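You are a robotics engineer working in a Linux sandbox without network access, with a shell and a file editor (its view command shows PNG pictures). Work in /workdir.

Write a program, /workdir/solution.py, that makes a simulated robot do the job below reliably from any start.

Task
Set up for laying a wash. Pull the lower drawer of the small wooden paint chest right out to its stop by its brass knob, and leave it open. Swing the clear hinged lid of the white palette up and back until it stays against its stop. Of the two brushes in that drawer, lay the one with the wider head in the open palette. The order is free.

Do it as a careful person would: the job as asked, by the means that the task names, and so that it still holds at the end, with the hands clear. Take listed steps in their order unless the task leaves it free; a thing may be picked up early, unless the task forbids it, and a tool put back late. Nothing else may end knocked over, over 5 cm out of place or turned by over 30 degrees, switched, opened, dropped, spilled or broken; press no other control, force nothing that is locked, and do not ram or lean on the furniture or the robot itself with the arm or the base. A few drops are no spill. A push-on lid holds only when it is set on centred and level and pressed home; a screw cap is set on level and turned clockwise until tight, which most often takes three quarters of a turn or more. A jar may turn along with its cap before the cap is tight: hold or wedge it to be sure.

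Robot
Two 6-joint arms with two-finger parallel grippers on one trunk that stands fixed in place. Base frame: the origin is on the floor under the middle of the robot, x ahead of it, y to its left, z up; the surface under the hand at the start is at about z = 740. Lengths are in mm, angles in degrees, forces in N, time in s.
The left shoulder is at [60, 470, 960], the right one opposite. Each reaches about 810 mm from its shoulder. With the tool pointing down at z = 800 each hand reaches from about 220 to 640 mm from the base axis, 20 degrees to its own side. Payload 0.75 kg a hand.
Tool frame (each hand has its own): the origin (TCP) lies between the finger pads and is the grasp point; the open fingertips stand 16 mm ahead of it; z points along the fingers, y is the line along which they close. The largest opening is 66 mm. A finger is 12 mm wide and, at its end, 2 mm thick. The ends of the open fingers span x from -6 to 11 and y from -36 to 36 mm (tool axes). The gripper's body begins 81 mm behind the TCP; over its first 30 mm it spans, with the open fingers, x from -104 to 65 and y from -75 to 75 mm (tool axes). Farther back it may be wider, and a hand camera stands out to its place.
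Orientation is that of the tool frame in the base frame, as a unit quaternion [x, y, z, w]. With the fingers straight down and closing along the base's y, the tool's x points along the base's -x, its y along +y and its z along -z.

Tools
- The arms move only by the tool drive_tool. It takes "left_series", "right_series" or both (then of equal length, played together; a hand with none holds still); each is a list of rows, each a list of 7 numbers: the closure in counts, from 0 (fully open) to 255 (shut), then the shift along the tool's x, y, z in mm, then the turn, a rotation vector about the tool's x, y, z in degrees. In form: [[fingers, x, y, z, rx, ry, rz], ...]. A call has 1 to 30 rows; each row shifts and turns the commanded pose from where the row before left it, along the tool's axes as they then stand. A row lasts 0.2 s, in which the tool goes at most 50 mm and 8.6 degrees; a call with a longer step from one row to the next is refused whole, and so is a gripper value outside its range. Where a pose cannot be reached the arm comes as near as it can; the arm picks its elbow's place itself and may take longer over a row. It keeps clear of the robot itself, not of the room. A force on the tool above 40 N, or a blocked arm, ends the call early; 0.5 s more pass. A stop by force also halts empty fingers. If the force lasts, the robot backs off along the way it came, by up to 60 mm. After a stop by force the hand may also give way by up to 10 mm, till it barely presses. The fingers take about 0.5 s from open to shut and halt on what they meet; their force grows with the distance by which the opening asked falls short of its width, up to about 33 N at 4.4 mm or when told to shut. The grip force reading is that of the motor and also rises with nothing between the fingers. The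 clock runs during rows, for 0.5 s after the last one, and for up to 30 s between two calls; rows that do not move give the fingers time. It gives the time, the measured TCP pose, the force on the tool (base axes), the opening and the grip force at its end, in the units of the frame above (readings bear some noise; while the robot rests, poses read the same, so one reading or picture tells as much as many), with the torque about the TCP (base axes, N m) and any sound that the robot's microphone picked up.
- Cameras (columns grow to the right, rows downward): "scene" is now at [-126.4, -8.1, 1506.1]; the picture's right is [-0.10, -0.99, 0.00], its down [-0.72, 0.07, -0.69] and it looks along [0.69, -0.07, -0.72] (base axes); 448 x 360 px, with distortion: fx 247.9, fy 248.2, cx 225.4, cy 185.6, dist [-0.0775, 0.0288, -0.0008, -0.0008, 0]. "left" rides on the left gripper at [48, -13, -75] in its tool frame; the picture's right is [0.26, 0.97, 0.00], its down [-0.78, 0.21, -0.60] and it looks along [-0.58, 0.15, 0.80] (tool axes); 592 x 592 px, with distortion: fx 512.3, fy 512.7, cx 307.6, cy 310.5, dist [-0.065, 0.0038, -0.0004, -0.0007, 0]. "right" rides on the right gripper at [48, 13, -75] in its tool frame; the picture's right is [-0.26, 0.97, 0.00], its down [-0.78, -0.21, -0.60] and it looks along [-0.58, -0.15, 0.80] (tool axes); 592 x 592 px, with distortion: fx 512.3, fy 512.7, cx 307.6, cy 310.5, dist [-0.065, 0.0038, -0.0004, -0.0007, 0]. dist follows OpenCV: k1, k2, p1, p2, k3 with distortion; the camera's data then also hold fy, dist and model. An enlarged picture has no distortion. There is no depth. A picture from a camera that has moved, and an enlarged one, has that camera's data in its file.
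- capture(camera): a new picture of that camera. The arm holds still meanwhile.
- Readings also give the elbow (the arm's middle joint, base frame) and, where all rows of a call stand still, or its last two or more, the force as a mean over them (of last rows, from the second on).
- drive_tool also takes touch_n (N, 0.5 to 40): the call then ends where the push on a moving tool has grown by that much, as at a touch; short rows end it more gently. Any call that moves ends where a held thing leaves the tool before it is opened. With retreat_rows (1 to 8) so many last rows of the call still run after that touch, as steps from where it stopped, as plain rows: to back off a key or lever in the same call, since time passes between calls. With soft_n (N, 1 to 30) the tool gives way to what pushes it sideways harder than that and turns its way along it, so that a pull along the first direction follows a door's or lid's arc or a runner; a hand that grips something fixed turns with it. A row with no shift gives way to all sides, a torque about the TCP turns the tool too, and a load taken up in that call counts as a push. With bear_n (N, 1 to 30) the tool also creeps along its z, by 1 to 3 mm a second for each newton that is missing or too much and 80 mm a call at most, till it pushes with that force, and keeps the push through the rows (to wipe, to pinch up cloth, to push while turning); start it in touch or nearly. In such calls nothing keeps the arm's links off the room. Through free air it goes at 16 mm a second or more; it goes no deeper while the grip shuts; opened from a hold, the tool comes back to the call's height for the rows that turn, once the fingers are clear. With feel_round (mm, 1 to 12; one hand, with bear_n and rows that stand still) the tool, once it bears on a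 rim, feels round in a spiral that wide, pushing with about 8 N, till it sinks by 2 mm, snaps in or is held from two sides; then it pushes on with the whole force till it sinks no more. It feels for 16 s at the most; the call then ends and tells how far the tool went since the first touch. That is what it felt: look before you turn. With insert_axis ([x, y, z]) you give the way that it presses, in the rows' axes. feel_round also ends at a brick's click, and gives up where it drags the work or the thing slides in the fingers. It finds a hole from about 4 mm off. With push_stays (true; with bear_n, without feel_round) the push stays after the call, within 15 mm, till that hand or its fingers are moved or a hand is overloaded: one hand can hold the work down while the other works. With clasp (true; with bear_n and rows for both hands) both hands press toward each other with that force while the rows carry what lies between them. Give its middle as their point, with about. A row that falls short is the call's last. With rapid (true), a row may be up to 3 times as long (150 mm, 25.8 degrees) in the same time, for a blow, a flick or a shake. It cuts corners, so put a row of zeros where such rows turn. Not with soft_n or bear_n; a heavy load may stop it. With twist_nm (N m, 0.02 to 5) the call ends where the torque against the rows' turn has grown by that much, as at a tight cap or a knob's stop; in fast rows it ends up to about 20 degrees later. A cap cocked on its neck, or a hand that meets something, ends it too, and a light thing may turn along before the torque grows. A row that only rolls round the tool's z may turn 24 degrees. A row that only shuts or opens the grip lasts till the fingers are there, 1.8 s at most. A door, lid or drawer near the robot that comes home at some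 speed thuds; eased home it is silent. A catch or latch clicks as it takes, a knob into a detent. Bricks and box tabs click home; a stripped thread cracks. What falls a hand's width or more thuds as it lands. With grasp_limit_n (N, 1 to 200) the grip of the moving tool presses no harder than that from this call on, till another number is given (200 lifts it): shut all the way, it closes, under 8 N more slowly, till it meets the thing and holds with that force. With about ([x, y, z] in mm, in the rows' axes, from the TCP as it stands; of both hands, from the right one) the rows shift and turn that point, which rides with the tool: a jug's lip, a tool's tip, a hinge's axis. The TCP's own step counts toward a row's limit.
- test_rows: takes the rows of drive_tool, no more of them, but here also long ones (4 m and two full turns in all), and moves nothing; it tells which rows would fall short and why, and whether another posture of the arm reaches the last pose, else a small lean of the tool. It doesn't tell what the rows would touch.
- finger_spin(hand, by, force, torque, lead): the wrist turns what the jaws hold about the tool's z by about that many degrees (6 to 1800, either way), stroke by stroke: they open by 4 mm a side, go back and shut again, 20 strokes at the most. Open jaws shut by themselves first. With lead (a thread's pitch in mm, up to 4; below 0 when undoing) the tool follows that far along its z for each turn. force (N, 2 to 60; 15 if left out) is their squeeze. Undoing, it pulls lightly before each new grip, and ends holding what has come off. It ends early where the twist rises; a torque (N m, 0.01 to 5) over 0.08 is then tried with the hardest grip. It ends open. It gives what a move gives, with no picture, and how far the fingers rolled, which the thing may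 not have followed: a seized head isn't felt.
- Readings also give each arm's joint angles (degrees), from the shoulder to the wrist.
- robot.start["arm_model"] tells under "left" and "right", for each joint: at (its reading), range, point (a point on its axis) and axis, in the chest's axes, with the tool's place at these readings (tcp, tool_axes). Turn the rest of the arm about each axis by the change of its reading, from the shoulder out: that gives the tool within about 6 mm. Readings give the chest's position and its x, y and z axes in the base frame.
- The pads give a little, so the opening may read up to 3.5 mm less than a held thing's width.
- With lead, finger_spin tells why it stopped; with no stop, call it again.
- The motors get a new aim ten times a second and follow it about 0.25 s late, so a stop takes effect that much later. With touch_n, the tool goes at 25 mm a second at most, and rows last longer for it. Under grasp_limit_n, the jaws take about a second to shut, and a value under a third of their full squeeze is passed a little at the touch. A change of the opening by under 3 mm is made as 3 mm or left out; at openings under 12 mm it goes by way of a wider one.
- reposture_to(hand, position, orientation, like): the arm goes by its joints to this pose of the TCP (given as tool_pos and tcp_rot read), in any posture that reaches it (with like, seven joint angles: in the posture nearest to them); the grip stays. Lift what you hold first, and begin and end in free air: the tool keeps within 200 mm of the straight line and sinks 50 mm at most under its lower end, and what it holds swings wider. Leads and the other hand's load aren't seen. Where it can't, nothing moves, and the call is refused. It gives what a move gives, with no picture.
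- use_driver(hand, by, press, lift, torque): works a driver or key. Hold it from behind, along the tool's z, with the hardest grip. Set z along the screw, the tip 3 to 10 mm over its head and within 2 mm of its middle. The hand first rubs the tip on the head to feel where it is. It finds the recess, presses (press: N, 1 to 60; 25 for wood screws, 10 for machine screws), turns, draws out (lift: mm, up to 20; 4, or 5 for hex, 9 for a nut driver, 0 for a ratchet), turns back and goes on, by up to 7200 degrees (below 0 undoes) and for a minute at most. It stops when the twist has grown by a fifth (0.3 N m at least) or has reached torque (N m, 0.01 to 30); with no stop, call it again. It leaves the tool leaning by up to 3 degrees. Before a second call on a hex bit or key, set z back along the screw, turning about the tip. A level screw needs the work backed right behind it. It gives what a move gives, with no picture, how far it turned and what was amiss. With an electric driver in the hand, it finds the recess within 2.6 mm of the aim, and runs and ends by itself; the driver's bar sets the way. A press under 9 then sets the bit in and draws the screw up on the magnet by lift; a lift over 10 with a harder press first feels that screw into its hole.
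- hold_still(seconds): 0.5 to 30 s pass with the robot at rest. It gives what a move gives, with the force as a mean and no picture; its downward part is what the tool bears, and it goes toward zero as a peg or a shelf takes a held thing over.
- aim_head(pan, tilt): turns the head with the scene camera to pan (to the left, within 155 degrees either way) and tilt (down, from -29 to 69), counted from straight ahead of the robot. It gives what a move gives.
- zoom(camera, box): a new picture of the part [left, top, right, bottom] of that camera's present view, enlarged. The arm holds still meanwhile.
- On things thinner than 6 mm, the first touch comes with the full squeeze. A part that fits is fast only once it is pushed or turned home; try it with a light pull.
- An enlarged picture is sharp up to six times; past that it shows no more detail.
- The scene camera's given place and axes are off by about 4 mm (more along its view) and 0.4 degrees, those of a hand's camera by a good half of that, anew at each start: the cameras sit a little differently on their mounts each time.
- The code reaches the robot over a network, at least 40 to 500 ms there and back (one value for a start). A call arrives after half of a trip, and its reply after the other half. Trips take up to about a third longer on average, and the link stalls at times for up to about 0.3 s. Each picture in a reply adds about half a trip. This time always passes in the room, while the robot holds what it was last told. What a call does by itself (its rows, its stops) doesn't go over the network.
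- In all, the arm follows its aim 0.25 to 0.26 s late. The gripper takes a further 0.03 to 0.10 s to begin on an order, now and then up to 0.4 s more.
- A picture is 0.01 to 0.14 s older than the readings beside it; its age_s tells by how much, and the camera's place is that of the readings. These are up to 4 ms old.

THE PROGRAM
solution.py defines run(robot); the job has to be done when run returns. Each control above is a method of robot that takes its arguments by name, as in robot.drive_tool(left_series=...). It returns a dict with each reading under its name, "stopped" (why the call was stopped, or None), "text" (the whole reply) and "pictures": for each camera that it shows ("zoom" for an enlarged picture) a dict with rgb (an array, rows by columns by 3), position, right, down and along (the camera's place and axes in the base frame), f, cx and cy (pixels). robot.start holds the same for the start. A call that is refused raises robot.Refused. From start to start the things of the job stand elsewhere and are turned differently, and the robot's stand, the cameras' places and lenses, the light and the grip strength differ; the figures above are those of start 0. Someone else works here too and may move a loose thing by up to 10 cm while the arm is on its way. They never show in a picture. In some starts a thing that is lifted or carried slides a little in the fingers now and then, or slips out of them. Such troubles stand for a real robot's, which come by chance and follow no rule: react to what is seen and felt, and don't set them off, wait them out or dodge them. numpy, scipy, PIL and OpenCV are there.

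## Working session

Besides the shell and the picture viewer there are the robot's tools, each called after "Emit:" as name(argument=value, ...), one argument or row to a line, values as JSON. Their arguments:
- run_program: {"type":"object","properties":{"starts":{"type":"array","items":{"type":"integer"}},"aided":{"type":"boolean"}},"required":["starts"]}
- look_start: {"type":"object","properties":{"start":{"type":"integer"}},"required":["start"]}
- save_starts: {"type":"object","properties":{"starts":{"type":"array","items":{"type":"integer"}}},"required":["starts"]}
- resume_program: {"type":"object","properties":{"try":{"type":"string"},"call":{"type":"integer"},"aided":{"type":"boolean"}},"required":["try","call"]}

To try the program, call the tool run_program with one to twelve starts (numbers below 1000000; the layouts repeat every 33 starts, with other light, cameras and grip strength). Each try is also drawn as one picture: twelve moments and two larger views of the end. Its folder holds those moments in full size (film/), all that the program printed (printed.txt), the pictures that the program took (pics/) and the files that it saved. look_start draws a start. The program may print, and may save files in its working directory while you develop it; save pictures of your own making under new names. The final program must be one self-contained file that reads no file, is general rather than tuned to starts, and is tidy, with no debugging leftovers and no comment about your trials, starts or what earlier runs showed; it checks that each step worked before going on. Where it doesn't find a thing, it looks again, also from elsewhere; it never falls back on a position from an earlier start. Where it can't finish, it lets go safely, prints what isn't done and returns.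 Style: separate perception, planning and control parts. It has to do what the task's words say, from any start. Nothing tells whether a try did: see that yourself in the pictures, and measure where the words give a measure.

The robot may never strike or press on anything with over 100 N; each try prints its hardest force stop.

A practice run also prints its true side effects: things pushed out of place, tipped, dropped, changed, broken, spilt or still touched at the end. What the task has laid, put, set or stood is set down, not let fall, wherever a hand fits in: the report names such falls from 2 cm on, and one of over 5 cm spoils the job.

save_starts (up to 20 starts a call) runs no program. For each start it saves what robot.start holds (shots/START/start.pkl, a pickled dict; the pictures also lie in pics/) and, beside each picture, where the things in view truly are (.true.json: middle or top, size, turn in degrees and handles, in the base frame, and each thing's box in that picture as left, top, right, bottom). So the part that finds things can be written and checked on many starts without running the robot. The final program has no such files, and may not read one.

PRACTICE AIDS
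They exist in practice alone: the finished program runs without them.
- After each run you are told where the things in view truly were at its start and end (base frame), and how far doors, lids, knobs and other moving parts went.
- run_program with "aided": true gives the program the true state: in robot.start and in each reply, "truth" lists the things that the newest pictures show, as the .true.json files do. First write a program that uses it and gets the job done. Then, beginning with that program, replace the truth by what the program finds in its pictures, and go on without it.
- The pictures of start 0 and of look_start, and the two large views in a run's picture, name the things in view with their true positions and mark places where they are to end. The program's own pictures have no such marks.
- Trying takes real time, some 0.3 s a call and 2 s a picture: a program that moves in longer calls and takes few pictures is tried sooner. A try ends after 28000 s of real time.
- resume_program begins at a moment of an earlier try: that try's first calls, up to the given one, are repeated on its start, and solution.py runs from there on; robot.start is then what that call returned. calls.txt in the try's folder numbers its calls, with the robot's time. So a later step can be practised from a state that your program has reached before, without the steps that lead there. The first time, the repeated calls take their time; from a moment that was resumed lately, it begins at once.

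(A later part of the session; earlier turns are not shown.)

```bash
cd /workdir; cat src/2_planning.py
```

```text
# ======================================================================================
# Planning: from poses to joint paths
# ======================================================================================

# ---- what is in the way ----

Box = namedtuple("Box", "frame low high")
Move = namedtuple("Move", "name joints score")
FAR = 3000.0
NO_LOAD = np.zeros((0, 3))
ROOM = [Box(pose(), (-FAR, -FAR, 0), (FAR, FAR, TABLE_Z))]
TABLE_EDGE = flat_pose(0, 0, -4.6) @ shift(-416 * X)
DECK = Box(pose(), (-FAR, -620, 795), (177, 620, 835))
TRUNK = [DECK, Box(pose(), (-FAR, -130, 0), (-30, 130, 1700)),
         *(Box(shift([60, 470 * side, 0]), (-150, -90, 800), (90, 90, 930)) for side in SIDES.values())]


def lid_frame(palette, angle):
    return palette @ turned_about(HINGE, spin(Y, -np.asarray(angle, float)))


def lid_angle_at(palette, tool):
    """The angle of a lid that passes between the fingers."""
    x, _, z = place(np.linalg.inv(palette), tool[:3, 3]) - HINGE
    return np.degrees(np.arctan2(z, x) - np.arcsin((np.mean(LID_Z) - HINGE[2]) / np.hypot(x, z)))


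def palette_boxes(palette, angle):
    """The tray's walls with its narrow side well, and the lid with its tab."""
    (x, y), lid = TRAY_HALF, lid_frame(palette, angle)
    return [Box(palette, (x - 4, -y, 0), (x, y, TRAY_TOP)), Box(palette, (-x, -y, 0), (4 - x, y, TRAY_TOP)),
            Box(palette, (-x, DIVIDER_Y - 2, 0), (x, y, TRAY_TOP)), Box(palette, (-x, -y, 0), (x, 4 - y, TRAY_TOP)),
            Box(lid, (*-LID_HALF, LID_Z[0]), (*LID_HALF, LID_Z[1])), Box(lid, (x, -30, 778), (TAB_X, 30, 782))]


def chest_boxes(chest):
    """The chest with its upper knob, and the things that lie and stand behind and beside it."""
    return [Box(chest, (CHEST_FRONT, -197, 0), (270, 197, BOARD_Z)),
            Box(chest, (3, -197, BOARD_Z - 8), (270, 197, BOARD_Z + 2)),
            Box(chest, (-10, -11, UPPER_KNOB_Z - 11), (CHEST_FRONT, 11, UPPER_KNOB_Z + 11)),
            Box(chest, (60, -FAR, 0), (FAR, -197, 1000)),
            Box(chest, (85, 197, 0), (FAR, FAR, 800)),
            Box(chest, (200, -FAR, 0), (FAR, FAR, FAR))]


def drawer_boxes(chest, travel):
    frame = chest @ shift(points(-np.asarray(travel, float), 0, 0))
    return [Box(frame, (CHEST_FRONT, -186, 0), (CHEST_FRONT + 12, 186, 813)),
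            Box(frame, (CHEST_FRONT, 170, 0), (200, 186, 810)),
            Box(frame, (CHEST_FRONT, -186, 0), (200, -170, 810)),
            Box(frame, (-10, -11, KNOB_Z - 11), (CHEST_FRONT, 11, KNOB_Z + 11))]


def furniture(chest, travel):
    return [*TRUNK, *chest_boxes(chest), *drawer_boxes(chest, travel)]


def arm_boxes(model, joints):
    tool, elbow, wrist = model.links(joints)
    boxes = [Box(tool, (-28, -58, -70), (28, 58, TIP)), Box(tool, (-25, -77, -112), (66, 77, -70)),
             Box(tool, (-108, -45, -240), (45, 45, -77))]
    for a, b in ((model.shoulder, elbow), (elbow, wrist)):
        rot = tool_rot(azimuth(b - a), -np.degrees(np.arcsin(unit(b - a)[2])))
        boxes.append(Box(pose(rot, a), (-55, -45, -30), (55, 45, norm(b - a) + 30)))
    return boxes


def finger_points(opening, backs=(0, 6, 14, 24, 36, 50, 70, 90)):
    """Points on the four long edges of both fingers (2 x n x 3, tool frame); the first four are the tip's."""
    back, edge, outer = grid(backs, (-1, 1), (0, 1))
    finger = points(edge * np.minimum(6 + 0.4 * back, 28),
                    opening / 2 + outer * np.minimum(2 + 0.46 * back, 26), TIP - back)
    return np.array([finger * [1, -1, 1], finger])


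BODY = np.array([*((x, y, -95, 17) for x in (-6, 22) for y in (-60, -30, 0, 30, 60)),
                 (52, -13, -84, 14), (52, 13, -84, 14), (-80, 0, -105, 28), (-80, 0, -135, 28), (-45, 0, -125, 28),
                 (0, 0, -130, 38), (0, 0, -165, 40), (0, 0, -200, 42)], float)


def gaps(spots, boxes):
    """The distance of each spot from the nearest box; below zero inside one."""
    least = np.full(spots.shape[:-1], FAR)
    for frame, low, high in boxes:
        local = (spots - frame[..., None, :3, 3]) @ frame[..., :3, :3]
        out = np.maximum(np.subtract(low, local), np.subtract(local, high))
        least = np.minimum(least, norm(np.maximum(out, 0)) + np.minimum(out.max(-1), 0))
    return least


def carried(tool, local):
    return local @ np.swapaxes(tool[..., :3, :3], -1, -2) + tool[..., None, :3, 3]


def clearance(model, joints, opening, boxes, work=(), load=NO_LOAD):
    """How far an arm and its load stay from the boxes; from the work, only the fingers need not."""
    tool, elbow, wrist = model.links(joints)
    along = np.linspace(0, 0.85, 6)[:, None]
    body = np.concatenate([carried(tool, BODY[:, :3]), elbow[..., None, :] + along * (wrist - elbow)[..., None, :]], -2)
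    radii = np.r_[BODY[:, 3], [40.0] * len(along)]
    fingers = carried(tool, np.vstack([*finger_points(opening), load]))
    return np.minimum((gaps(body, [*boxes, *work]) - radii).min(-1), gaps(fingers, boxes).min(-1))


def rate_paths(model, tools, opening, boxes, work=(), cost=0.0, force=0.0):
    """Joint paths for candidate tool paths (k x n x 4 x 4), in both bends of the wrist, and a score for each:
    roomy and relaxed is high, impossible is minus infinity. The harder an arm is to push, the more its elbow
    should be bent: in a stretched arm, friction takes the force reading to the limit."""
    bent = np.interp(force, (20, 36), (58, 90))
    joints = np.concatenate([model.solve(tools, bend) for bend in (1, -1)])
    spare = np.minimum(joints - JOINT_LOW, JOINT_HIGH - joints).min((1, 2))
    jumps = abs(np.diff(joints, axis=1, prepend=joints[:, :1])).max((1, 2))
    straight = abs(joints[..., 4]).min(1)
    able = np.flatnonzero((spare > 5) & (jumps < 50) & (straight > 10))
    score = np.full(len(joints), -np.inf)
    if len(able):
        room = clearance(model, joints[able], opening, boxes, work).min(1)
        strain = (np.interp(joints[able, :, 2].min(1), (0, bent - 10, bent), (bent - 10, 3, 0))
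                  + np.maximum(25 - straight[able], 0) / 2 + abs(joints[able][..., [3, 5]]).max(1).sum(-1) * 0.02)
        price = np.tile(np.broadcast_to(cost, len(tools)), 2)[able]
        score[able] = np.where(room > 3, np.minimum(room, 25) - strain - price, -np.inf)
    return joints, score


def best_path(model, tools, *conditions, **more):
    joints, score = rate_paths(model, tools, *conditions, **more)
    return Move(model.name, joints[score.argmax()], score.max())


def displaced(model, move, by):
    """The same move for a thing that has turned out to lie a little elsewhere."""
    joints = model.solve(shift(by) @ model.tool(move.joints), np.sign(move.joints[0, 4]))
    if np.isnan(joints).any():
        raise Trouble(f"the {model.name} arm does not reach that far")
    return move._replace(joints=joints)


def at(moves, stage):
    return {move.name: move.joints[stage] for move in moves}


def score_of(move):
    return move.score


def total(moves):
    return sum(map(score_of, moves))


def shortfall(moves):
    return sum(min(move.score - 18, 0) for move in moves)


# ---- through free air ----

def plan_transit(model, start, goal, opening, boxes, load=NO_LOAD):
    """Joint waypoints to a goal that keep clear of the boxes. Detours grow from both ends until two of them meet."""
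    weight = np.array([1, 1, 0.8, 0.3, 0.4, 0.2])
    ends = np.array([start, goal])
    tight = clearance(model, ends, opening, boxes, load=load) - 2

    def free(a, b):
        joints = np.linspace(a, b, int(norm((b - a) * weight) / 1.5) + 2)
        need = np.minimum((tight + 0.8 * norm((joints[:, None] - ends) * weight)).min(1), 30)
        return all((clearance(model, joints[::n], opening, boxes, load=load) >= need[::n]).all() for n in (6, 1))

    def shortened(route):
        while len(route) > 1:
            route = route[next(i for i in range(len(route) - 1, 0, -1) if i == 1 or free(route[0], route[i])):]
            yield route[0]

    if free(start, goal):
        return [goal]
    chance = np.random.default_rng(0)
    outward, inward = [[start]], [[goal]]
    for reach, tree in itertools.product(np.tile(np.linspace(0.15, 1.0, 150), 8), (outward, inward)):
        stem = tree[chance.integers(len(tree))][:chance.integers(1, 4)]
        step = reach * (chance.normal(size=6) * [12, 10, 15, 25, 25, 15] + [0, -25, 8, 0, 0, 0])
        twig = np.clip(stem[-1] + step, JOINT_LOW + 15, JOINT_HIGH - 15)
        if free(stem[-1], twig):
            tree.append([*stem, twig])
            if free(outward[-1][-1], inward[-1][-1]):
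                return list(shortened(outward[-1] + inward[-1][::-1]))
    raise Trouble(f"the {model.name} arm finds no free way")


def plan_escape(model, joints, opening, boxes):
    """A short way back and up for a hand that is close to something."""
    if clearance(model, joints, opening, boxes) < 20:
        for back, up in ((60, 40), (30, 60), (0, 70), (60, 0), (25, 25)):
            backed = model.tool(joints) @ shift(points(0, 0, [-back / 2, -back, -back]))
            path = model.solve(shift(points(0, 0, [0, 0, up])) @ backed, np.sign(joints[4]))
            room = clearance(model, np.vstack([joints, path]), opening, boxes)
            if abs(path - joints).max() < 45 and room.min() > min(room[0], 8) - 4:
                return path
    return joints


def parked(model):
    return model.solve(pose(tool_rot(0, 90), [300, 640 * SIDES[model.name], 1080]), 1)


def plan_looks(model, target, distance, boxes, count):
    """Joints from which the hand camera sees a target: the easiest, then those most unlike the ones before."""
    heading, dip, roll = grid(np.arange(-60, 61, 20), np.arange(30, 131, 20), np.arange(-180, 180, 45))
    rot = tool_rot(azimuth(target - model.shoulder) + heading, dip, roll)
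    rot = rot[(rot @ model.gaze)[:, 2] < -0.6]
    tools = pose(rot, target - rot @ (model.lens + distance * model.gaze))[:, None]
    joints, score = rate_paths(model, tools, FULL_OPENING, boxes)
    good = np.argsort(-score)[:(score > score.max() - 6).sum()]
    joints = joints[good, 0]
    joints = joints[clearance(model, joints, FULL_OPENING, boxes) > 45]
    chosen = list(joints[:1])
    while 0 < len(chosen) < min(count, len(joints)):
        chosen.append(joints[norm((joints[:, None] - chosen) * [2, 2, 2, 1, 1, 0.7]).min(1).argmax()])
    return chosen


def through(*stretches):
    """Candidate tool paths (k x n x 4 x 4) from single poses and from stretches of poses."""
    return np.concatenate([s if s.ndim == 4 else s[:, None] for s in stretches], 1)


# ---- holds on the palette ----

def hands_along(models, palette, side):
    """The arms for a front corner of the palette and for the rear corner across from it."""
    diagonal = palette[:3, :3] @ points(TRAY_HALF[0], side * TRAY_HALF[1], 0)
    return sorted(models.values(), key=lambda model: -model.shoulder @ diagonal)


def plan_fork(model, corner, way, boxes, force=0.0):
    """A steep hand takes a corner of the lid between its open fingers and stays with it along the palette's way.
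    The path runs: above, off, on at each pose of the way, off, above."""
    out = unit(points(*corner, 0))
    dip, roll, lean, gap = grid((55, 70, 80, 92, 104, 116), (0, 180), (0, -18, 18), (26, 18))
    spot = points(*(corner * LID_HALF), LID_Z[1] - 3) - out * (FULL_OPENING / 2 + 3)
    on = (pose(spin(out, lean) @ tool_rot(azimuth(-out), dip, roll), spot)
          @ shift(points(16 * np.cos(np.radians(roll)), 0, 25 - TIP)))
    off = shift(gap[:, None] * out - lean[:, None] / 3 * np.cross(Z, out)) @ on
    above = shift(70 * Z) @ off
    tools = through(way[0] @ above, way[0] @ off, way @ on[:, None], way[-1] @ off, way[-1] @ above)
    cost = abs(dip - 70) * (0.3 if corner[0] > 0 else 0.15) + abs(lean) * 0.2 + (26 - gap) * 0.6
    return best_path(model, tools, FULL_OPENING, boxes, ROOM, cost, force)


def plan_drag(model, way, boxes):
    """One hand pinches the lid's tab, which is nearly as wide as the jaws open: one finger goes ahead and sets itself
    against the tab's side. The path runs: above, off, beside, against, on at each pose of the way, off, above."""
    dip, roll, side = grid((66, 54, 42, 30), (0, 180), (1, -1))
    tab, aside = points(TAB_X - 6, 0, LID_Z[0] + 5), points(0, side, 0)
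    on = pose(tool_rot(180, dip, roll), tab) @ shift((7 - TIP) * Z)
    askew = turned_about(tab + aside * FULL_OPENING / 2, spin(Z, 15 * side)) @ on
    entry = [shift(out * X + by * aside + up * Z) @ askew
             for out, by, up in ((25, 9, 80), (25, 9, 5), (0, 9, 0), (0, -5, 0))]
    tools = through(way[0] @ through(*entry, shift(-3 * aside) @ on), way[1:] @ on[:, None],
                    way[-1] @ shift(points(25, 0, [10, 80])) @ on[:, None])
    return best_path(model, tools, FULL_OPENING, boxes, ROOM, 18 + 0.1 * abs(dip - 54))


def plan_shove(models, start, goal, boxes):
    """Both hands slide the palette, held by two opposite corners; where that is awkward, one drags it by the tab."""
    way = blend(start, goal, 4)
    options = [[plan_fork(model, sign * np.array([1, side]), way, boxes)
                for sign, model in zip((1, -1), hands_along(models, way[1], side))] for side in (1, -1)]
    return max(max(options, key=total), *([plan_drag(model, way, boxes)] for model in models.values()), key=shortfall)


def plan_nudge(models, palette, home, boxes):
    """One hand pushes a corner of the palette along its diagonal and toward its place; None where none can."""
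    moves = []
    for corner, model in itertools.product(grid((1, -1), (1, -1)).T, models.values()):
        inward = palette[:3, :3] @ -unit(points(*(corner * LID_HALF), 0))
        gain = inward @ (home - palette)[:3, 3]
        move = plan_fork(model, corner, blend(palette, shift(gain * inward) @ palette, 4), boxes)
        if gain > 15 and move.score > -np.inf:
            moves.append(move._replace(score=move.score + gain))
    return max(moves, key=score_of, default=None)


def plan_tow(models, start, goal, boxes):
    """One hand slides the open palette, pinched by a wall. The path runs: above, on at each pose of the way, above."""
    walls = np.concatenate([flat_pose(RIM_HALF[0], np.array([-90, 0, 80]), 90),
                            flat_pose(*grid((0, 60), (RIM_HALF[1], -RIM_HALF[1])), 0)])
    wall, tilt, flip = grid(range(len(walls)), (0, -20, 20, -40, 40), (0, 180))
    on = walls[wall.astype(int)] @ pose(tool_rot(0, 90 + tilt, flip), (TRAY_TOP - 16) * Z) @ shift(-TIP * Z)
    way = np.array([start, *blend(start, goal, 4), goal])
    tools = shift(points(0, 0, [70, 0, 0, 0, 0, 70])) @ way @ on[:, None]
    work = [*ROOM, *palette_boxes(way, LID_STOP)]
    return max((best_path(model, tools, BRUSH_OPENING, boxes, work, 0.15 * abs(tilt)) for model in models.values()),
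               key=score_of)


def plan_pry(models, palette, boxes, force):
    """The lid's catch is stronger than the tray is heavy, and only the pads grip the tray. So one open hand takes
    a front corner, holds the side wall down with one pad and rolls until its other finger has raised the lid's edge.
< truncated lines 297-332 >
...ng + balanced * (pose(rot, points(np.where(shallow, -4, -22), 0, np.mean(LID_Z))[:, None]) - bearing)
    arc = lid_frame(pose(), angles) @ rim[:, None] @ hold
    if first:
        lead = [arc[:, 0] @ shift(-back * Z) for back in (80, 60, 40, 20)]
    else:
        rot = spin(Y, -17) @ tool_rot(180 + skew, 0, roll)
        lead = [rim @ pose(rot, points(brink + out, 0, z)) @ lower_tip
                for out, z in ((45, 835), (26, 768), (-1, 776), (-9, 793))]
    tools = palette @ through(*lead, arc, arc[:, -1] @ shift(-70 * Z))
    work = [*ROOM, *palette_boxes(palette, np.r_[[first] * 4, angles, last])]
    cost = (5 * (edge > 0) * (not first) + 0.08 * (abs(skew) + abs(end_tilt)) + 0.04 * abs(end_skew - skew)
            + shallow * ((10 - end_tilt) / 10) ** 2 - 18)
    return best_path(model, tools, FULL_OPENING, boxes, work, cost)


def plan_swing(models, palette, boxes):
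    """One stretch if an arm can follow the lid all the way; else one arm hands the lid over to the other."""
    options = [[plan_stretch(model, palette, 0, LID_STOP, boxes)] for model in models.values()]
    for angle, (lifter, taker) in itertools.product((55, 35), itertools.permutations(models.values())):
        if max(map(shortfall, options)) > -8:
            break
        lift = plan_stretch(lifter, palette, 0, angle, boxes)
        if lift.score > -np.inf:
            held = [box for joints in lift.joints[-2:] for box in arm_boxes(lifter, joints)]
            options.append([lift, plan_stretch(taker, palette, angle, LID_STOP, [*boxes, *held])])
    return max(options, key=lambda moves: shortfall(moves) - 4 * len(moves))


KNOB_OPENING = 44.0
PULLS = np.r_[0, 25, 70, 115, DRAWER_TRAVEL + np.arange(0, 21, 4)]


def plan_pull(models, chest, travel, boxes):
    """The path runs: off the knob, on it through the pulls that are still to be made, and up."""
    heading, dip = grid((0, -10, 10), (28, 36, 44, 52))
    travels = np.maximum(PULLS, travel)
    on = pose(tool_rot(heading, dip)[:, None], points(-travels - 3, 0, KNOB_Z))
    tools = chest @ through(on[:, 0] @ shift(-60 * Z), on, shift([-15, 0, 50]) @ on[:, -1])
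    work = [*ROOM, *chest_boxes(chest), *drawer_boxes(chest, np.r_[travel, travels, DRAWER_TRAVEL])]
    cost = abs(heading) * 0.4 + (dip - 28) * 0.25 - 8
    return max((best_path(model, tools, KNOB_OPENING, boxes, work, cost) for model in models.values()), key=score_of)


def plan_opening(models, palette, chest):
    """Whether the drawer had better be pulled before the lid is swung, and the moves for both."""
    options = []
    for travel, angle in ((0, LID_STOP), (DRAWER_TRAVEL, 0)):
        moves = [plan_pull(models, chest, 0, [*TRUNK, *palette_boxes(palette, angle)])]
        if moves[0].score > -np.inf:
            moves += plan_swing(models, palette, furniture(chest, travel))
        options.append((travel > 0, moves))
        if shortfall(moves) > -4 or separation(palette_boxes(palette, 0), open_drawer(chest)) < 6:
            break
    return max(options, key=lambda option: shortfall(option[1]))


# ---- where the palette should lie ----

FARTHEST_SHIFT = 48.5
FARTHEST_TURN = 28.0


class Impasse(Trouble):
    """As things lie, there is no way to open the palette."""


def open_drawer(chest):
    front, *_, knob = drawer_boxes(chest, DRAWER_TRAVEL + 4)
    return [front._replace(high=(200, *front.high[1:])), knob]


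def separation(these, those):
    """How far two sets of upright boxes lie apart, seen from above; below zero where they overlap."""
    def beyond(a, b):
        corners = carried(np.linalg.inv(a.frame) @ b.frame, grid(*zip(b.low, b.high)).T[::2])[..., :2]
        return np.maximum(corners.min(-2) - a.high[:2], a.low[:2] - corners.max(-2)).max(-1)
    return np.min([np.maximum(beyond(a, b), beyond(b, a)) for a in these for b in those], 0)


def room_to_open(places, chest):
    """The room that a palette has for swinging its lid back and for standing beside the open drawer."""
    def behind(box):
        lean, height = np.radians(LID_STOP - 90), min(box.high[2] - HINGE[2], 2 * LID_HALF[0])
        reach = (LID_Z[1] - HINGE[2]) / np.cos(lean) + height * np.tan(lean)
        return separation([Box(places, (HINGE[0] - reach, -LID_HALF[1], 0), (HINGE[0], LID_HALF[1], 0))], [box])

    fixed, drawer = [DECK, *chest_boxes(chest)], open_drawer(chest)
    trays = Box(places, (*-TRAY_HALF, 0), (*TRAY_HALF, 0))
    beside_drawer = np.min([separation([trays], drawer), *map(behind, drawer)], 0)
    return np.min([separation(palette_boxes(places, 0)[-2:], fixed), *map(behind, fixed), beside_drawer + 5], 0)


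def places_around(frame, reach, step, turns):
    ticks = step * np.arange(-(reach // step), reach // step + 1)
    x, y, turn = grid(ticks, ticks, turns)
    return (shift(points(x, y, 0)) @ frame @ flat_pose(0, 0, turn))[np.hypot(x, y) <= reach]


def supported(places, home, chest):
    """Whether places lie well within the table's front edge, or no nearer to it than the palette was."""
    def depth(frames):
        return place(np.linalg.inv(chest @ TABLE_EDGE), frames[..., :3, 3])[..., 0]
    return depth(places) >= min(depth(home), 95) - 8


def best_place(models, places, bonus, merit, boxes):
    """The place that is best for the next steps, counting the effort and the risk of getting there; or None.
    The first place is where the palette lies now."""
    palette, away = places[0], np.arange(len(places)) > 0
    distance, turn = apart(places, palette)
    bonus = bonus - distance * 0.04 - turn * 0.06 - 6 * away
    hope = bonus + np.where(away, shortfall(plan_shove(models, palette, palette, boxes)), FAR)
    best, most = None, -np.inf
    for tried in range(150):
        i = hope.argmax()
        if hope[i] <= most + 4 + 0.2 * tried:
            break
        hope[mismatch(places, places[i]) < 20 if i else 0] = -np.inf
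        worth = bonus[i] + (shortfall(plan_shove(models, palette, places[i], boxes)) if i else 0)
        for moves in merit(places[i]) if worth > most else ():
            worth += shortfall(moves)
            if worth <= most:
                break
        if worth > most:
            best, most = places[i], worth
    return best


def open_places(palette, anchor, home, chest):
    """The palette's present place and those around an anchor, and how well it would stand open at each."""
    places = np.concatenate([[palette], places_around(anchor, FARTHEST_SHIFT - 1, 4, np.arange(-26, 27, 2))])
    distance, turn = apart(places, anchor)[0], apart(places, home)[1]
    room = room_to_open(places, chest)
    bonus = (np.interp(room, (-8, 8, 20), (-27, 8, 20)) - np.maximum(turn - 23, 0) * 0.7
             - np.interp(distance, (30, 40, 44, FARTHEST_SHIFT), (0, 3, 8, 24)))
    allowed = (room > -8) & (distance < FARTHEST_SHIFT) & (turn < FARTHEST_TURN) & supported(places, home, chest)
    return places, np.where(allowed, bonus, -np.inf)


def plan_open_place(models, palette, home, chest, boxes):
    """Where the palette is to end: with room for its lid and the drawer, and near its own place.
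    One that already lies farther off and cannot be taken back shut is opened about there."""
    def merit(spot):
        yield plan_opening(models, spot, chest)[1]

    for anchor in (home, palette) if apart(palette, home)[0] > FARTHEST_SHIFT else (home,):
        spot = best_place(models, *open_places(palette, anchor, home, chest), merit, boxes)
        if spot is not None:
            return spot
    raise Impasse("the palette has no room to stand open beside the open drawer within 5 cm of its place")


def has_strayed(palette, home):
    return np.greater(apart(palette, home), (FARTHEST_SHIFT, FARTHEST_TURN + 1)).any()


def plan_return(models, palette, home, chest, boxes):
    places, bonus = open_places(palette, home, home, chest)
    return plan_tow(models, palette, places[(bonus - 0.1 * mismatch(places, palette)).argmax()], boxes)


def plan_pry_place(models, palette, end, chest, boxes, force):
    """Where the catch is to be undone; if it can be, where the palette is or where it is to end."""
    def merit(spot):
        yield plan_pry(models, spot, boxes, force)
        if mismatch(spot, end) > 0:
            yield plan_shove(models, spot, end, boxes)

    places = np.concatenate([[palette, end], places_around(palette, 115, 35, np.arange(-48, 49, 12))])
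    room = separation(palette_boxes(places, 0)[-2:], boxes)
    allowed = (room >= min(room[0], 15)) & supported(places, palette, chest)
    spot = best_place(models, places, np.where(allowed, -4.0 * (mismatch(places, end) > 0), -np.inf), merit, boxes)
    if spot is None:
        raise Impasse("the hands cannot get at the palette's corners")
    return spot


# ---- the brush ----

BRUSH_OPENING = 24.0
BRUSH_OUTLINE = np.vstack([points(np.linspace(-HANDLE_HALF, HANDLE_HALF, 7), 0, 0),
                           points(*grid((HANDLE_HALF + 30, BRUSH_END), (-WIDE_HEAD / 2, WIDE_HEAD / 2)), 0)])
BALANCE = 38.0
EASY_SCORE = 8.0


def floor_at(spot, palette, chest):
    in_tray, in_chest = (place(np.linalg.inv(frame), spot)[:2] for frame in (palette, chest))
    if (abs(in_tray) < TRAY_HALF).all():
        return TRAY_FLOOR
    return DRAWER_FLOOR if in_chest[0] > CHEST_FRONT - DRAWER_TRAVEL and abs(in_chest[1]) < 180 else TABLE_Z


def lies_in_tray(brush, palette):
    ends = place(np.linalg.inv(palette) @ brush, points([-50, 50], 0, 0))
    return (abs(ends[:, :2]) < TRAY_HALF).all()


def holds_brush(width):
    return 4 < width < 2 * HANDLE_RADIUS + 5


def station_of(grip):
    return place(grip, (TIP - HANDLE_RADIUS) * Z)[..., 0]


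def has_slid(before, now):
    """Whether two grips differ by enough to make another hand miss the handle."""
    stations = points([BALANCE - 32, BALANCE + 32], 0, 0)
    return (abs(place(before @ np.linalg.inv(now), stations) - stations) > [14, 8, 8]).any()


def brush_grips(station):
    """Tool poses in the brush frame that pinch the handle there, with the fingertips down at the floor."""
    tilt, lean, flip = grid(np.arange(-36, 37, 12), np.arange(-28, 29, 4), (0, 180))
    rot = spin(X, lean) @ tool_rot(0, 90 + tilt, flip)
    return pose(rot, points(station, 0, 5 * np.sin(np.radians(abs(tilt))) - HANDLE_RADIUS)) @ shift(-TIP * Z)


def descents(tools):
    return shift(points(0, 0, [90, 55, 25, 0])) @ tools.reshape(-1, 1, 4, 4)


def rate_grips(model, brush, grips, boxes):
    """A score for each grip on a brush that lies there."""
    score = rate_paths(model, descents(brush @ grips), BRUSH_OPENING, boxes, ROOM)[1]
    return score.reshape(2, -1).max(0) - abs(grips[:, :2, 2]) @ [2, 4]


def tray_places(palette, boxes):
    """Places for the brush on the tray's floor, and what each costs for being near a wall or off the middle."""
    x, turn, end = grid((0, -25, 25, -50, 50), np.arange(-45, 46, 15), (90, -90))
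    places = palette @ pose(spin(Z, turn + end), points(x, (DIVIDER_Y - TRAY_HALF[1]) / 2, TRAY_FLOOR + HANDLE_RADIUS))
    places = places @ shift((HANDLE_HALF - BRUSH_END) / 2 * X)
    room = gaps(carried(places, BRUSH_OUTLINE), boxes).min(-1)
    return places[room > 16], (abs(x) * 0.1 + np.maximum(28 - room, 0) * 0.4)[room > 16]


def table_places(chest, boxes):
    x, y, turn = grid((150, 250), np.arange(-200, 701, 100), np.arange(0, 360, 45))
    places = chest @ TABLE_EDGE @ pose(spin(Z, turn), points(x, y, TABLE_Z + HANDLE_RADIUS))
    return places, np.where(gaps(carried(places, BRUSH_OUTLINE), boxes).min(-1) > 30, 0, np.inf)


def rate_laying(model, grips, palette, boxes):
    return np.max([rate_grips(model, spot, grips, boxes) - cost for spot, cost in zip(*tray_places(palette, boxes))], 0)


def plan_pick(models, brush, palette, boxes):
    """The grip, as near the brush's balance as may be, and the way down to it.
    A grip that also serves to lay the brush in the tray is preferred."""
    for aside in (0, 15, -15, 30, -30, -50):
        grips = brush_grips(BALANCE + aside)
        options = []
        for model in models.values():
            score = rate_grips(model, brush, grips, boxes)
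            able = score > -np.inf
            if able.any():
                score[able] += 0.15 * np.clip(rate_laying(model, grips[able], palette, boxes), 0, 20)
                options.append((score.max(), grips[score.argmax()], model))
        if options:
            _, grip, model = max(options, key=lambda option: option[0])
            return grip, best_path(model, descents(brush @ grip), BRUSH_OPENING, boxes, ROOM)
    raise Trouble("no hand can get at the brush")


def plan_lay(model, grip, palette, boxes):
    places, cost = tray_places(palette, boxes)
    return best_path(model, descents(places @ grip), BRUSH_OPENING, boxes, ROOM, cost)


def plan_put_aside(model, grip, chest, boxes):
    places, cost = table_places(chest, boxes)
    return best_path(model, descents(places @ grip), BRUSH_OPENING, boxes, ROOM, cost)


def fingers_apart(a, b):
    """How far the fingers at tool pose b stay beside or ahead of those at a, when both pinch the handle."""
    spots = carried(np.linalg.inv(a) @ b, np.vstack(finger_points(2 * HANDLE_RADIUS)))
    back = TIP - spots[..., 2]
    return np.maximum(abs(spots[..., 0]) - 6 - 0.4 * back, -back).min(-1)


def plan_meeting(giver, grip, taker, palette, eye, boxes):
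    """The hands face each other where the eye sees the handle's slant, and the taker pinches it beside the giver's
    fingers. Gives the taker's grip and both moves; the paths run: off, on."""
    held = station_of(grip)
    grips = np.concatenate([brush_grips(min(held + aside, HANDLE_HALF - 6)) for aside in (-32, 32, -48)])
    opposed = pose(spin(X, 180)) @ grips @ shift(6 * Z)
    room = np.minimum(fingers_apart(grip, opposed), fingers_apart(opposed, grip))
    safety = 3 * np.minimum(room, 8) - 0.3 * abs(station_of(grips) - 20)
    best = (rate_laying(taker, grips, palette, boxes) + safety).argmax()
    x, z, heading, roll = grid((330, 420), (900, 980, 1060, 1140), (0, -25, 25), np.arange(0, 360, 30))
    brushes = pose(tool_rot(90 * SIDES[giver.name] + heading, 0, roll), points(x, 0, z))
    boxes = [*boxes, *ROOM]
    facing = abs(((brushes @ grip)[:, :3, 1] * unit(eye - brushes[:, :3, 3])).sum(-1))
    cost = np.where(gaps(carried(brushes, BRUSH_OUTLINE), boxes).min(-1) > 40,
                    (z - 900) * 0.02 + np.interp(facing, (0.4, 0.75), (10, 0)), np.inf)
    rated = [rate_paths(model, through(brushes @ hold @ shift(-70 * Z), brushes @ hold), KNOB_OPENING, boxes, cost=cost)
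             for model, hold in ((giver, grip), (taker, opposed[best]))]
    i = sum(score.reshape(2, -1).max(0) for _, score in rated).argmax()
    note("meeting", held, place(grips[best], TIP * Z)[0], room[best], facing[i], z[i], heading[i], roll[i])
    return grips[best], [max((Move(model.name, joints[k], score[k]) for k in (i, i + len(brushes))), key=score_of)
                         for model, (joints, score) in zip((giver, taker), rated)]
```

```bash
cd /workdir; cat src/0_geometry.py; cat mont.py; sed -n 1,20p runs/090_start244/calls.txt | cut -c1-220
```

```text
"""Set up for laying a wash: open the palette and the lower drawer, lay the wide brush in the palette.

The parts are geometry, perception, planning, control and the job itself.
Lengths are in mm, angles in degrees, forces in N; poses are 4 x 4 matrices in the base frame.
"""
import contextlib
import itertools
from collections import namedtuple

import cv2
import numpy as np
from scipy import ndimage
from scipy.optimize import least_squares
from scipy.spatial.transform import Rotation

# ======================================================================================
# Geometry: the shapes of the things and of the arms
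# ======================================================================================

TABLE_Z = 740.0

# Palette frame: origin under the tray's middle, x toward the lid's tab, z as in the base frame.
TRAY_HALF = np.array([107.0, 156.0])
TRAY_FLOOR = 744.0
TRAY_TOP = 773.0
TRAY_WALL = 4.0
RIM_HALF = np.array([105.5, 154.3])
RIM_Z = 771.0
DIVIDER_Y = 122.0
LID_HALF = np.array([112.0, 161.0])
LID_Z = (775.0, 787.0)
TAB_X = 127.0
TAB_WIDTH = 60.0
HINGE = np.array([-113.0, 0.0, 753.0])
LID_STOP = 109.0

# Chest frame: origin under the lower knob of the shut chest, x into the chest.
KNOB_Z = 781.0
UPPER_KNOB_Z = 847.0
KNOB_SIZE = 21.2
CHEST_FRONT = 19.0
BOARD_HALF = np.array([122.5, 192.5])
BOARD_MIDDLE = 128.0
BOARD_Z = 892.0
DRAWER_TRAVEL = 155.0
DRAWER_FLOOR = 756.0

# Brush frame: origin in the middle of the handle, x toward the head.
HANDLE_HALF = 74.0
HANDLE_RADIUS = 6.0
HANDLE_SHAPE = ((-HANDLE_HALF, 30.0, HANDLE_HALF), (4.5, 11.0, 8.5))
BRUSH_END = 136.0
WIDE_HEAD = 30.0

SIDES = {"left": 1.0, "right": -1.0}
FULL_OPENING = 66.0
TIP = 16.0
JOINT_LOW = np.array([-175.0, -104, 2, -175, -105, -175])
JOINT_HIGH = np.array([175.0, 70, 178, 175, 126, 175])
X, Y, Z = np.eye(3)


class Trouble(Exception):
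    """A step did not work."""


def norm(v):
    return np.linalg.norm(v, axis=-1)


def unit(v):
    return v / norm(v)[..., None]


def wrap(angle):
    return (angle + 180.0) % 360.0 - 180.0


def azimuth(v):
    return np.degrees(np.arctan2(v[..., 1], v[..., 0]))


def points(x, y, z):
    return np.stack(np.broadcast_arrays(x, y, z), -1).astype(float)


def grid(*values):
    """Every combination of the values, one array for each argument."""
    return np.array(list(itertools.product(*values)), float).T


def spin(axis, angle):
    a = np.radians(np.asarray(angle, float))[..., None, None]
    k = np.cross(np.eye(3), axis)
    return np.eye(3) + np.sin(a) * k + (1 - np.cos(a)) * (k @ k)


def pose(rot=np.eye(3), pos=np.zeros(3)):
    pos = np.asarray(pos, float)
    out = np.zeros(np.broadcast_shapes(rot.shape[:-2], pos.shape[:-1]) + (4, 4))
    out[..., :3, :3], out[..., :3, 3], out[..., 3, 3] = rot, pos, 1.0
    return out


def shift(by):
    return pose(pos=by)


def flat_pose(x, y, yaw):
    return pose(spin(Z, yaw), points(x, y, 0.0))


def yaw_of(frame):
    return azimuth(frame[..., :3, 0])


def turned_about(point, rot):
    return shift(point) @ pose(rot) @ shift(-point)


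def small_turn(degrees):
    return Rotation.from_rotvec(np.radians(degrees)).as_matrix()


def turn_between(a, b):
    """The rotation vector that takes pose a to pose b, in a's axes."""
    return np.degrees(Rotation.from_matrix(a[:3, :3].T @ b[:3, :3]).as_rotvec())


def place(frame, local):
    """Points given in a frame, in the base frame."""
    return (frame[..., :3, :3] @ np.asarray(local, float)[..., None])[..., 0] + frame[..., :3, 3]


def apart(a, b):
    """How far two poses of a thing differ: distance, and difference in heading."""
    return norm(a[..., :2, 3] - b[..., :2, 3]), abs(wrap(yaw_of(a) - yaw_of(b)))


def mismatch(a, b):
    """About how far the corners of a thing the size of the palette differ between two poses."""
    distance, turn = apart(a, b)
    return distance + 3 * turn


def blend(a, b, count):
    turn = turn_between(a, b)
    return np.array([pose(a[:3, :3] @ small_turn(turn * t), a[:3, 3] + (b - a)[:3, 3] * t)
                     for t in np.linspace(0, 1, count)])


def tool_rot(heading, dip, roll=0.0):
    """Fingers pointing along a heading and dipped below level; without roll the jaws close level."""
    return spin(Z, heading) @ spin(Y, dip) @ spin(X, roll) @ spin(Y, 90.0)


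class ArmModel:
    """Kinematics of one arm. Its errors are six joint offsets, a shift of the shoulder,
    and a shift and a turn of the hand camera on its mount."""

    UPPER = np.array([59.55, 0.0, 300.0])
    FORE = 300.0
    HAND = 199.8

    def __init__(self, name, errors=np.zeros(15)):
        side = SIDES[name]
        self.name = name
        self.offsets = errors[:6]
        self.signs = np.array([-side, 1, 1, -side, 1, -side])
        self.shoulder = np.array([60.0, 470.0 * side, 960.0]) + errors[6:9]
        self.lens = np.array([48.0, -13.0 * side, -75.0])
        self.gaze = np.array([-0.58, 0.15 * side, 0.80])
        self.mount = shift(errors[9:12]) @ turned_about(self.lens, small_turn(errors[12:]))

    def links(self, joints):
        """Tool pose, elbow and wrist at these joint readings."""
        a = np.moveaxis((joints + self.offsets) * self.signs, -1, 0)
        rot = spin(Z, a[0]) @ spin(Y, a[1])
        elbow = self.shoulder + rot @ self.UPPER
        rot = rot @ spin(Y, a[2] - 90)
        wrist = elbow + rot[..., 0] * self.FORE
        rot = rot @ spin(X, a[3]) @ spin(Y, a[4]) @ spin(X, a[5])
        return pose(rot @ spin(Y, 90), wrist + rot[..., 0] * self.HAND), elbow, wrist

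    def tool(self, joints):
        return self.links(joints)[0]

    def solve(self, tool, bend):
        """Joint readings for tool poses, with the wrist bent one way (1) or the other (-1); NaN out of reach."""
        wrist = tool[..., :3, 3] - self.HAND * tool[..., :3, 2] - self.shoulder
        upper, out, span = norm(self.UPPER), norm(wrist[..., :2]), norm(wrist)
        span = np.where((span < upper + self.FORE - 3) & (span > 150), span, np.nan)
        rise = np.arctan2(wrist[..., 2], out) + np.arccos((upper**2 + span**2 - self.FORE**2) / (2 * upper * span))
        fall = np.degrees(np.arctan2(upper * np.sin(rise) - wrist[..., 2], out - upper * np.cos(rise)))
        lean = np.degrees(np.arctan2(self.UPPER[2], self.UPPER[0]) - rise)
        m = spin(Y, -fall) @ spin(Z, -azimuth(wrist)) @ tool[..., :3, :3] @ spin(Y, -90)
        hand = np.degrees([np.arctan2(bend * m[..., 1, 0], -bend * m[..., 2, 0]),
                           bend * np.arccos(np.clip(m[..., 0, 0], -1, 1)),
                           np.arctan2(bend * m[..., 0, 1], bend * m[..., 0, 2])])
        return np.stack([azimuth(wrist), lean, fall - lean + 90, *hand], -1) * self.signs - self.offsets

    def levers(self, joints):
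        """How far the fingertips go for a degree of each joint (6 x 3)."""
        tips = place(self.tool(joints + 0.01 * np.eye(7, 6)), TIP * Z)
        return (tips[:6] - tips[6]) / 0.01
import sys,glob
from PIL import Image,ImageDraw
run=sys.argv[1];fs=[f for n in sys.argv[2:] for f in glob.glob('runs/%s/pics/%03d_*.png'%(run,int(n)))]
c=4 if len(fs)>6 else 3;w,h=448,360
W=Image.new('RGB',(c*w,h*((len(fs)+c-1)//c)))
for i,f in enumerate(fs):
    im=Image.open(f).convert('RGB');im.thumbnail((w,h));ImageDraw.Draw(im).text((4,4),f.split('/')[-1],fill='yellow');W.paste(im,((i%c)*w,(i//c)*h))
W.save('/tmp/m.png')
1 4.9 s drive_tool
2 10.6 s drive_tool
3 14.5 s drive_tool
4 15.7 s aim_head
5 15.9 s capture
6 17.0 s zoom
7 17.8 s capture
8 18.8 s zoom
9 19.2 s zoom
10 19.7 s zoom
11 20.2 s zoom
12 20.5 s capture
13 21.5 s zoom
14 22.3 s zoom
15 22.6 s zoom
16 27.0 s drive_tool
17 31.9 s drive_tool
18 32.1 s capture
19 36.4 s drive_tool
20 40.5 s drive_tool
```

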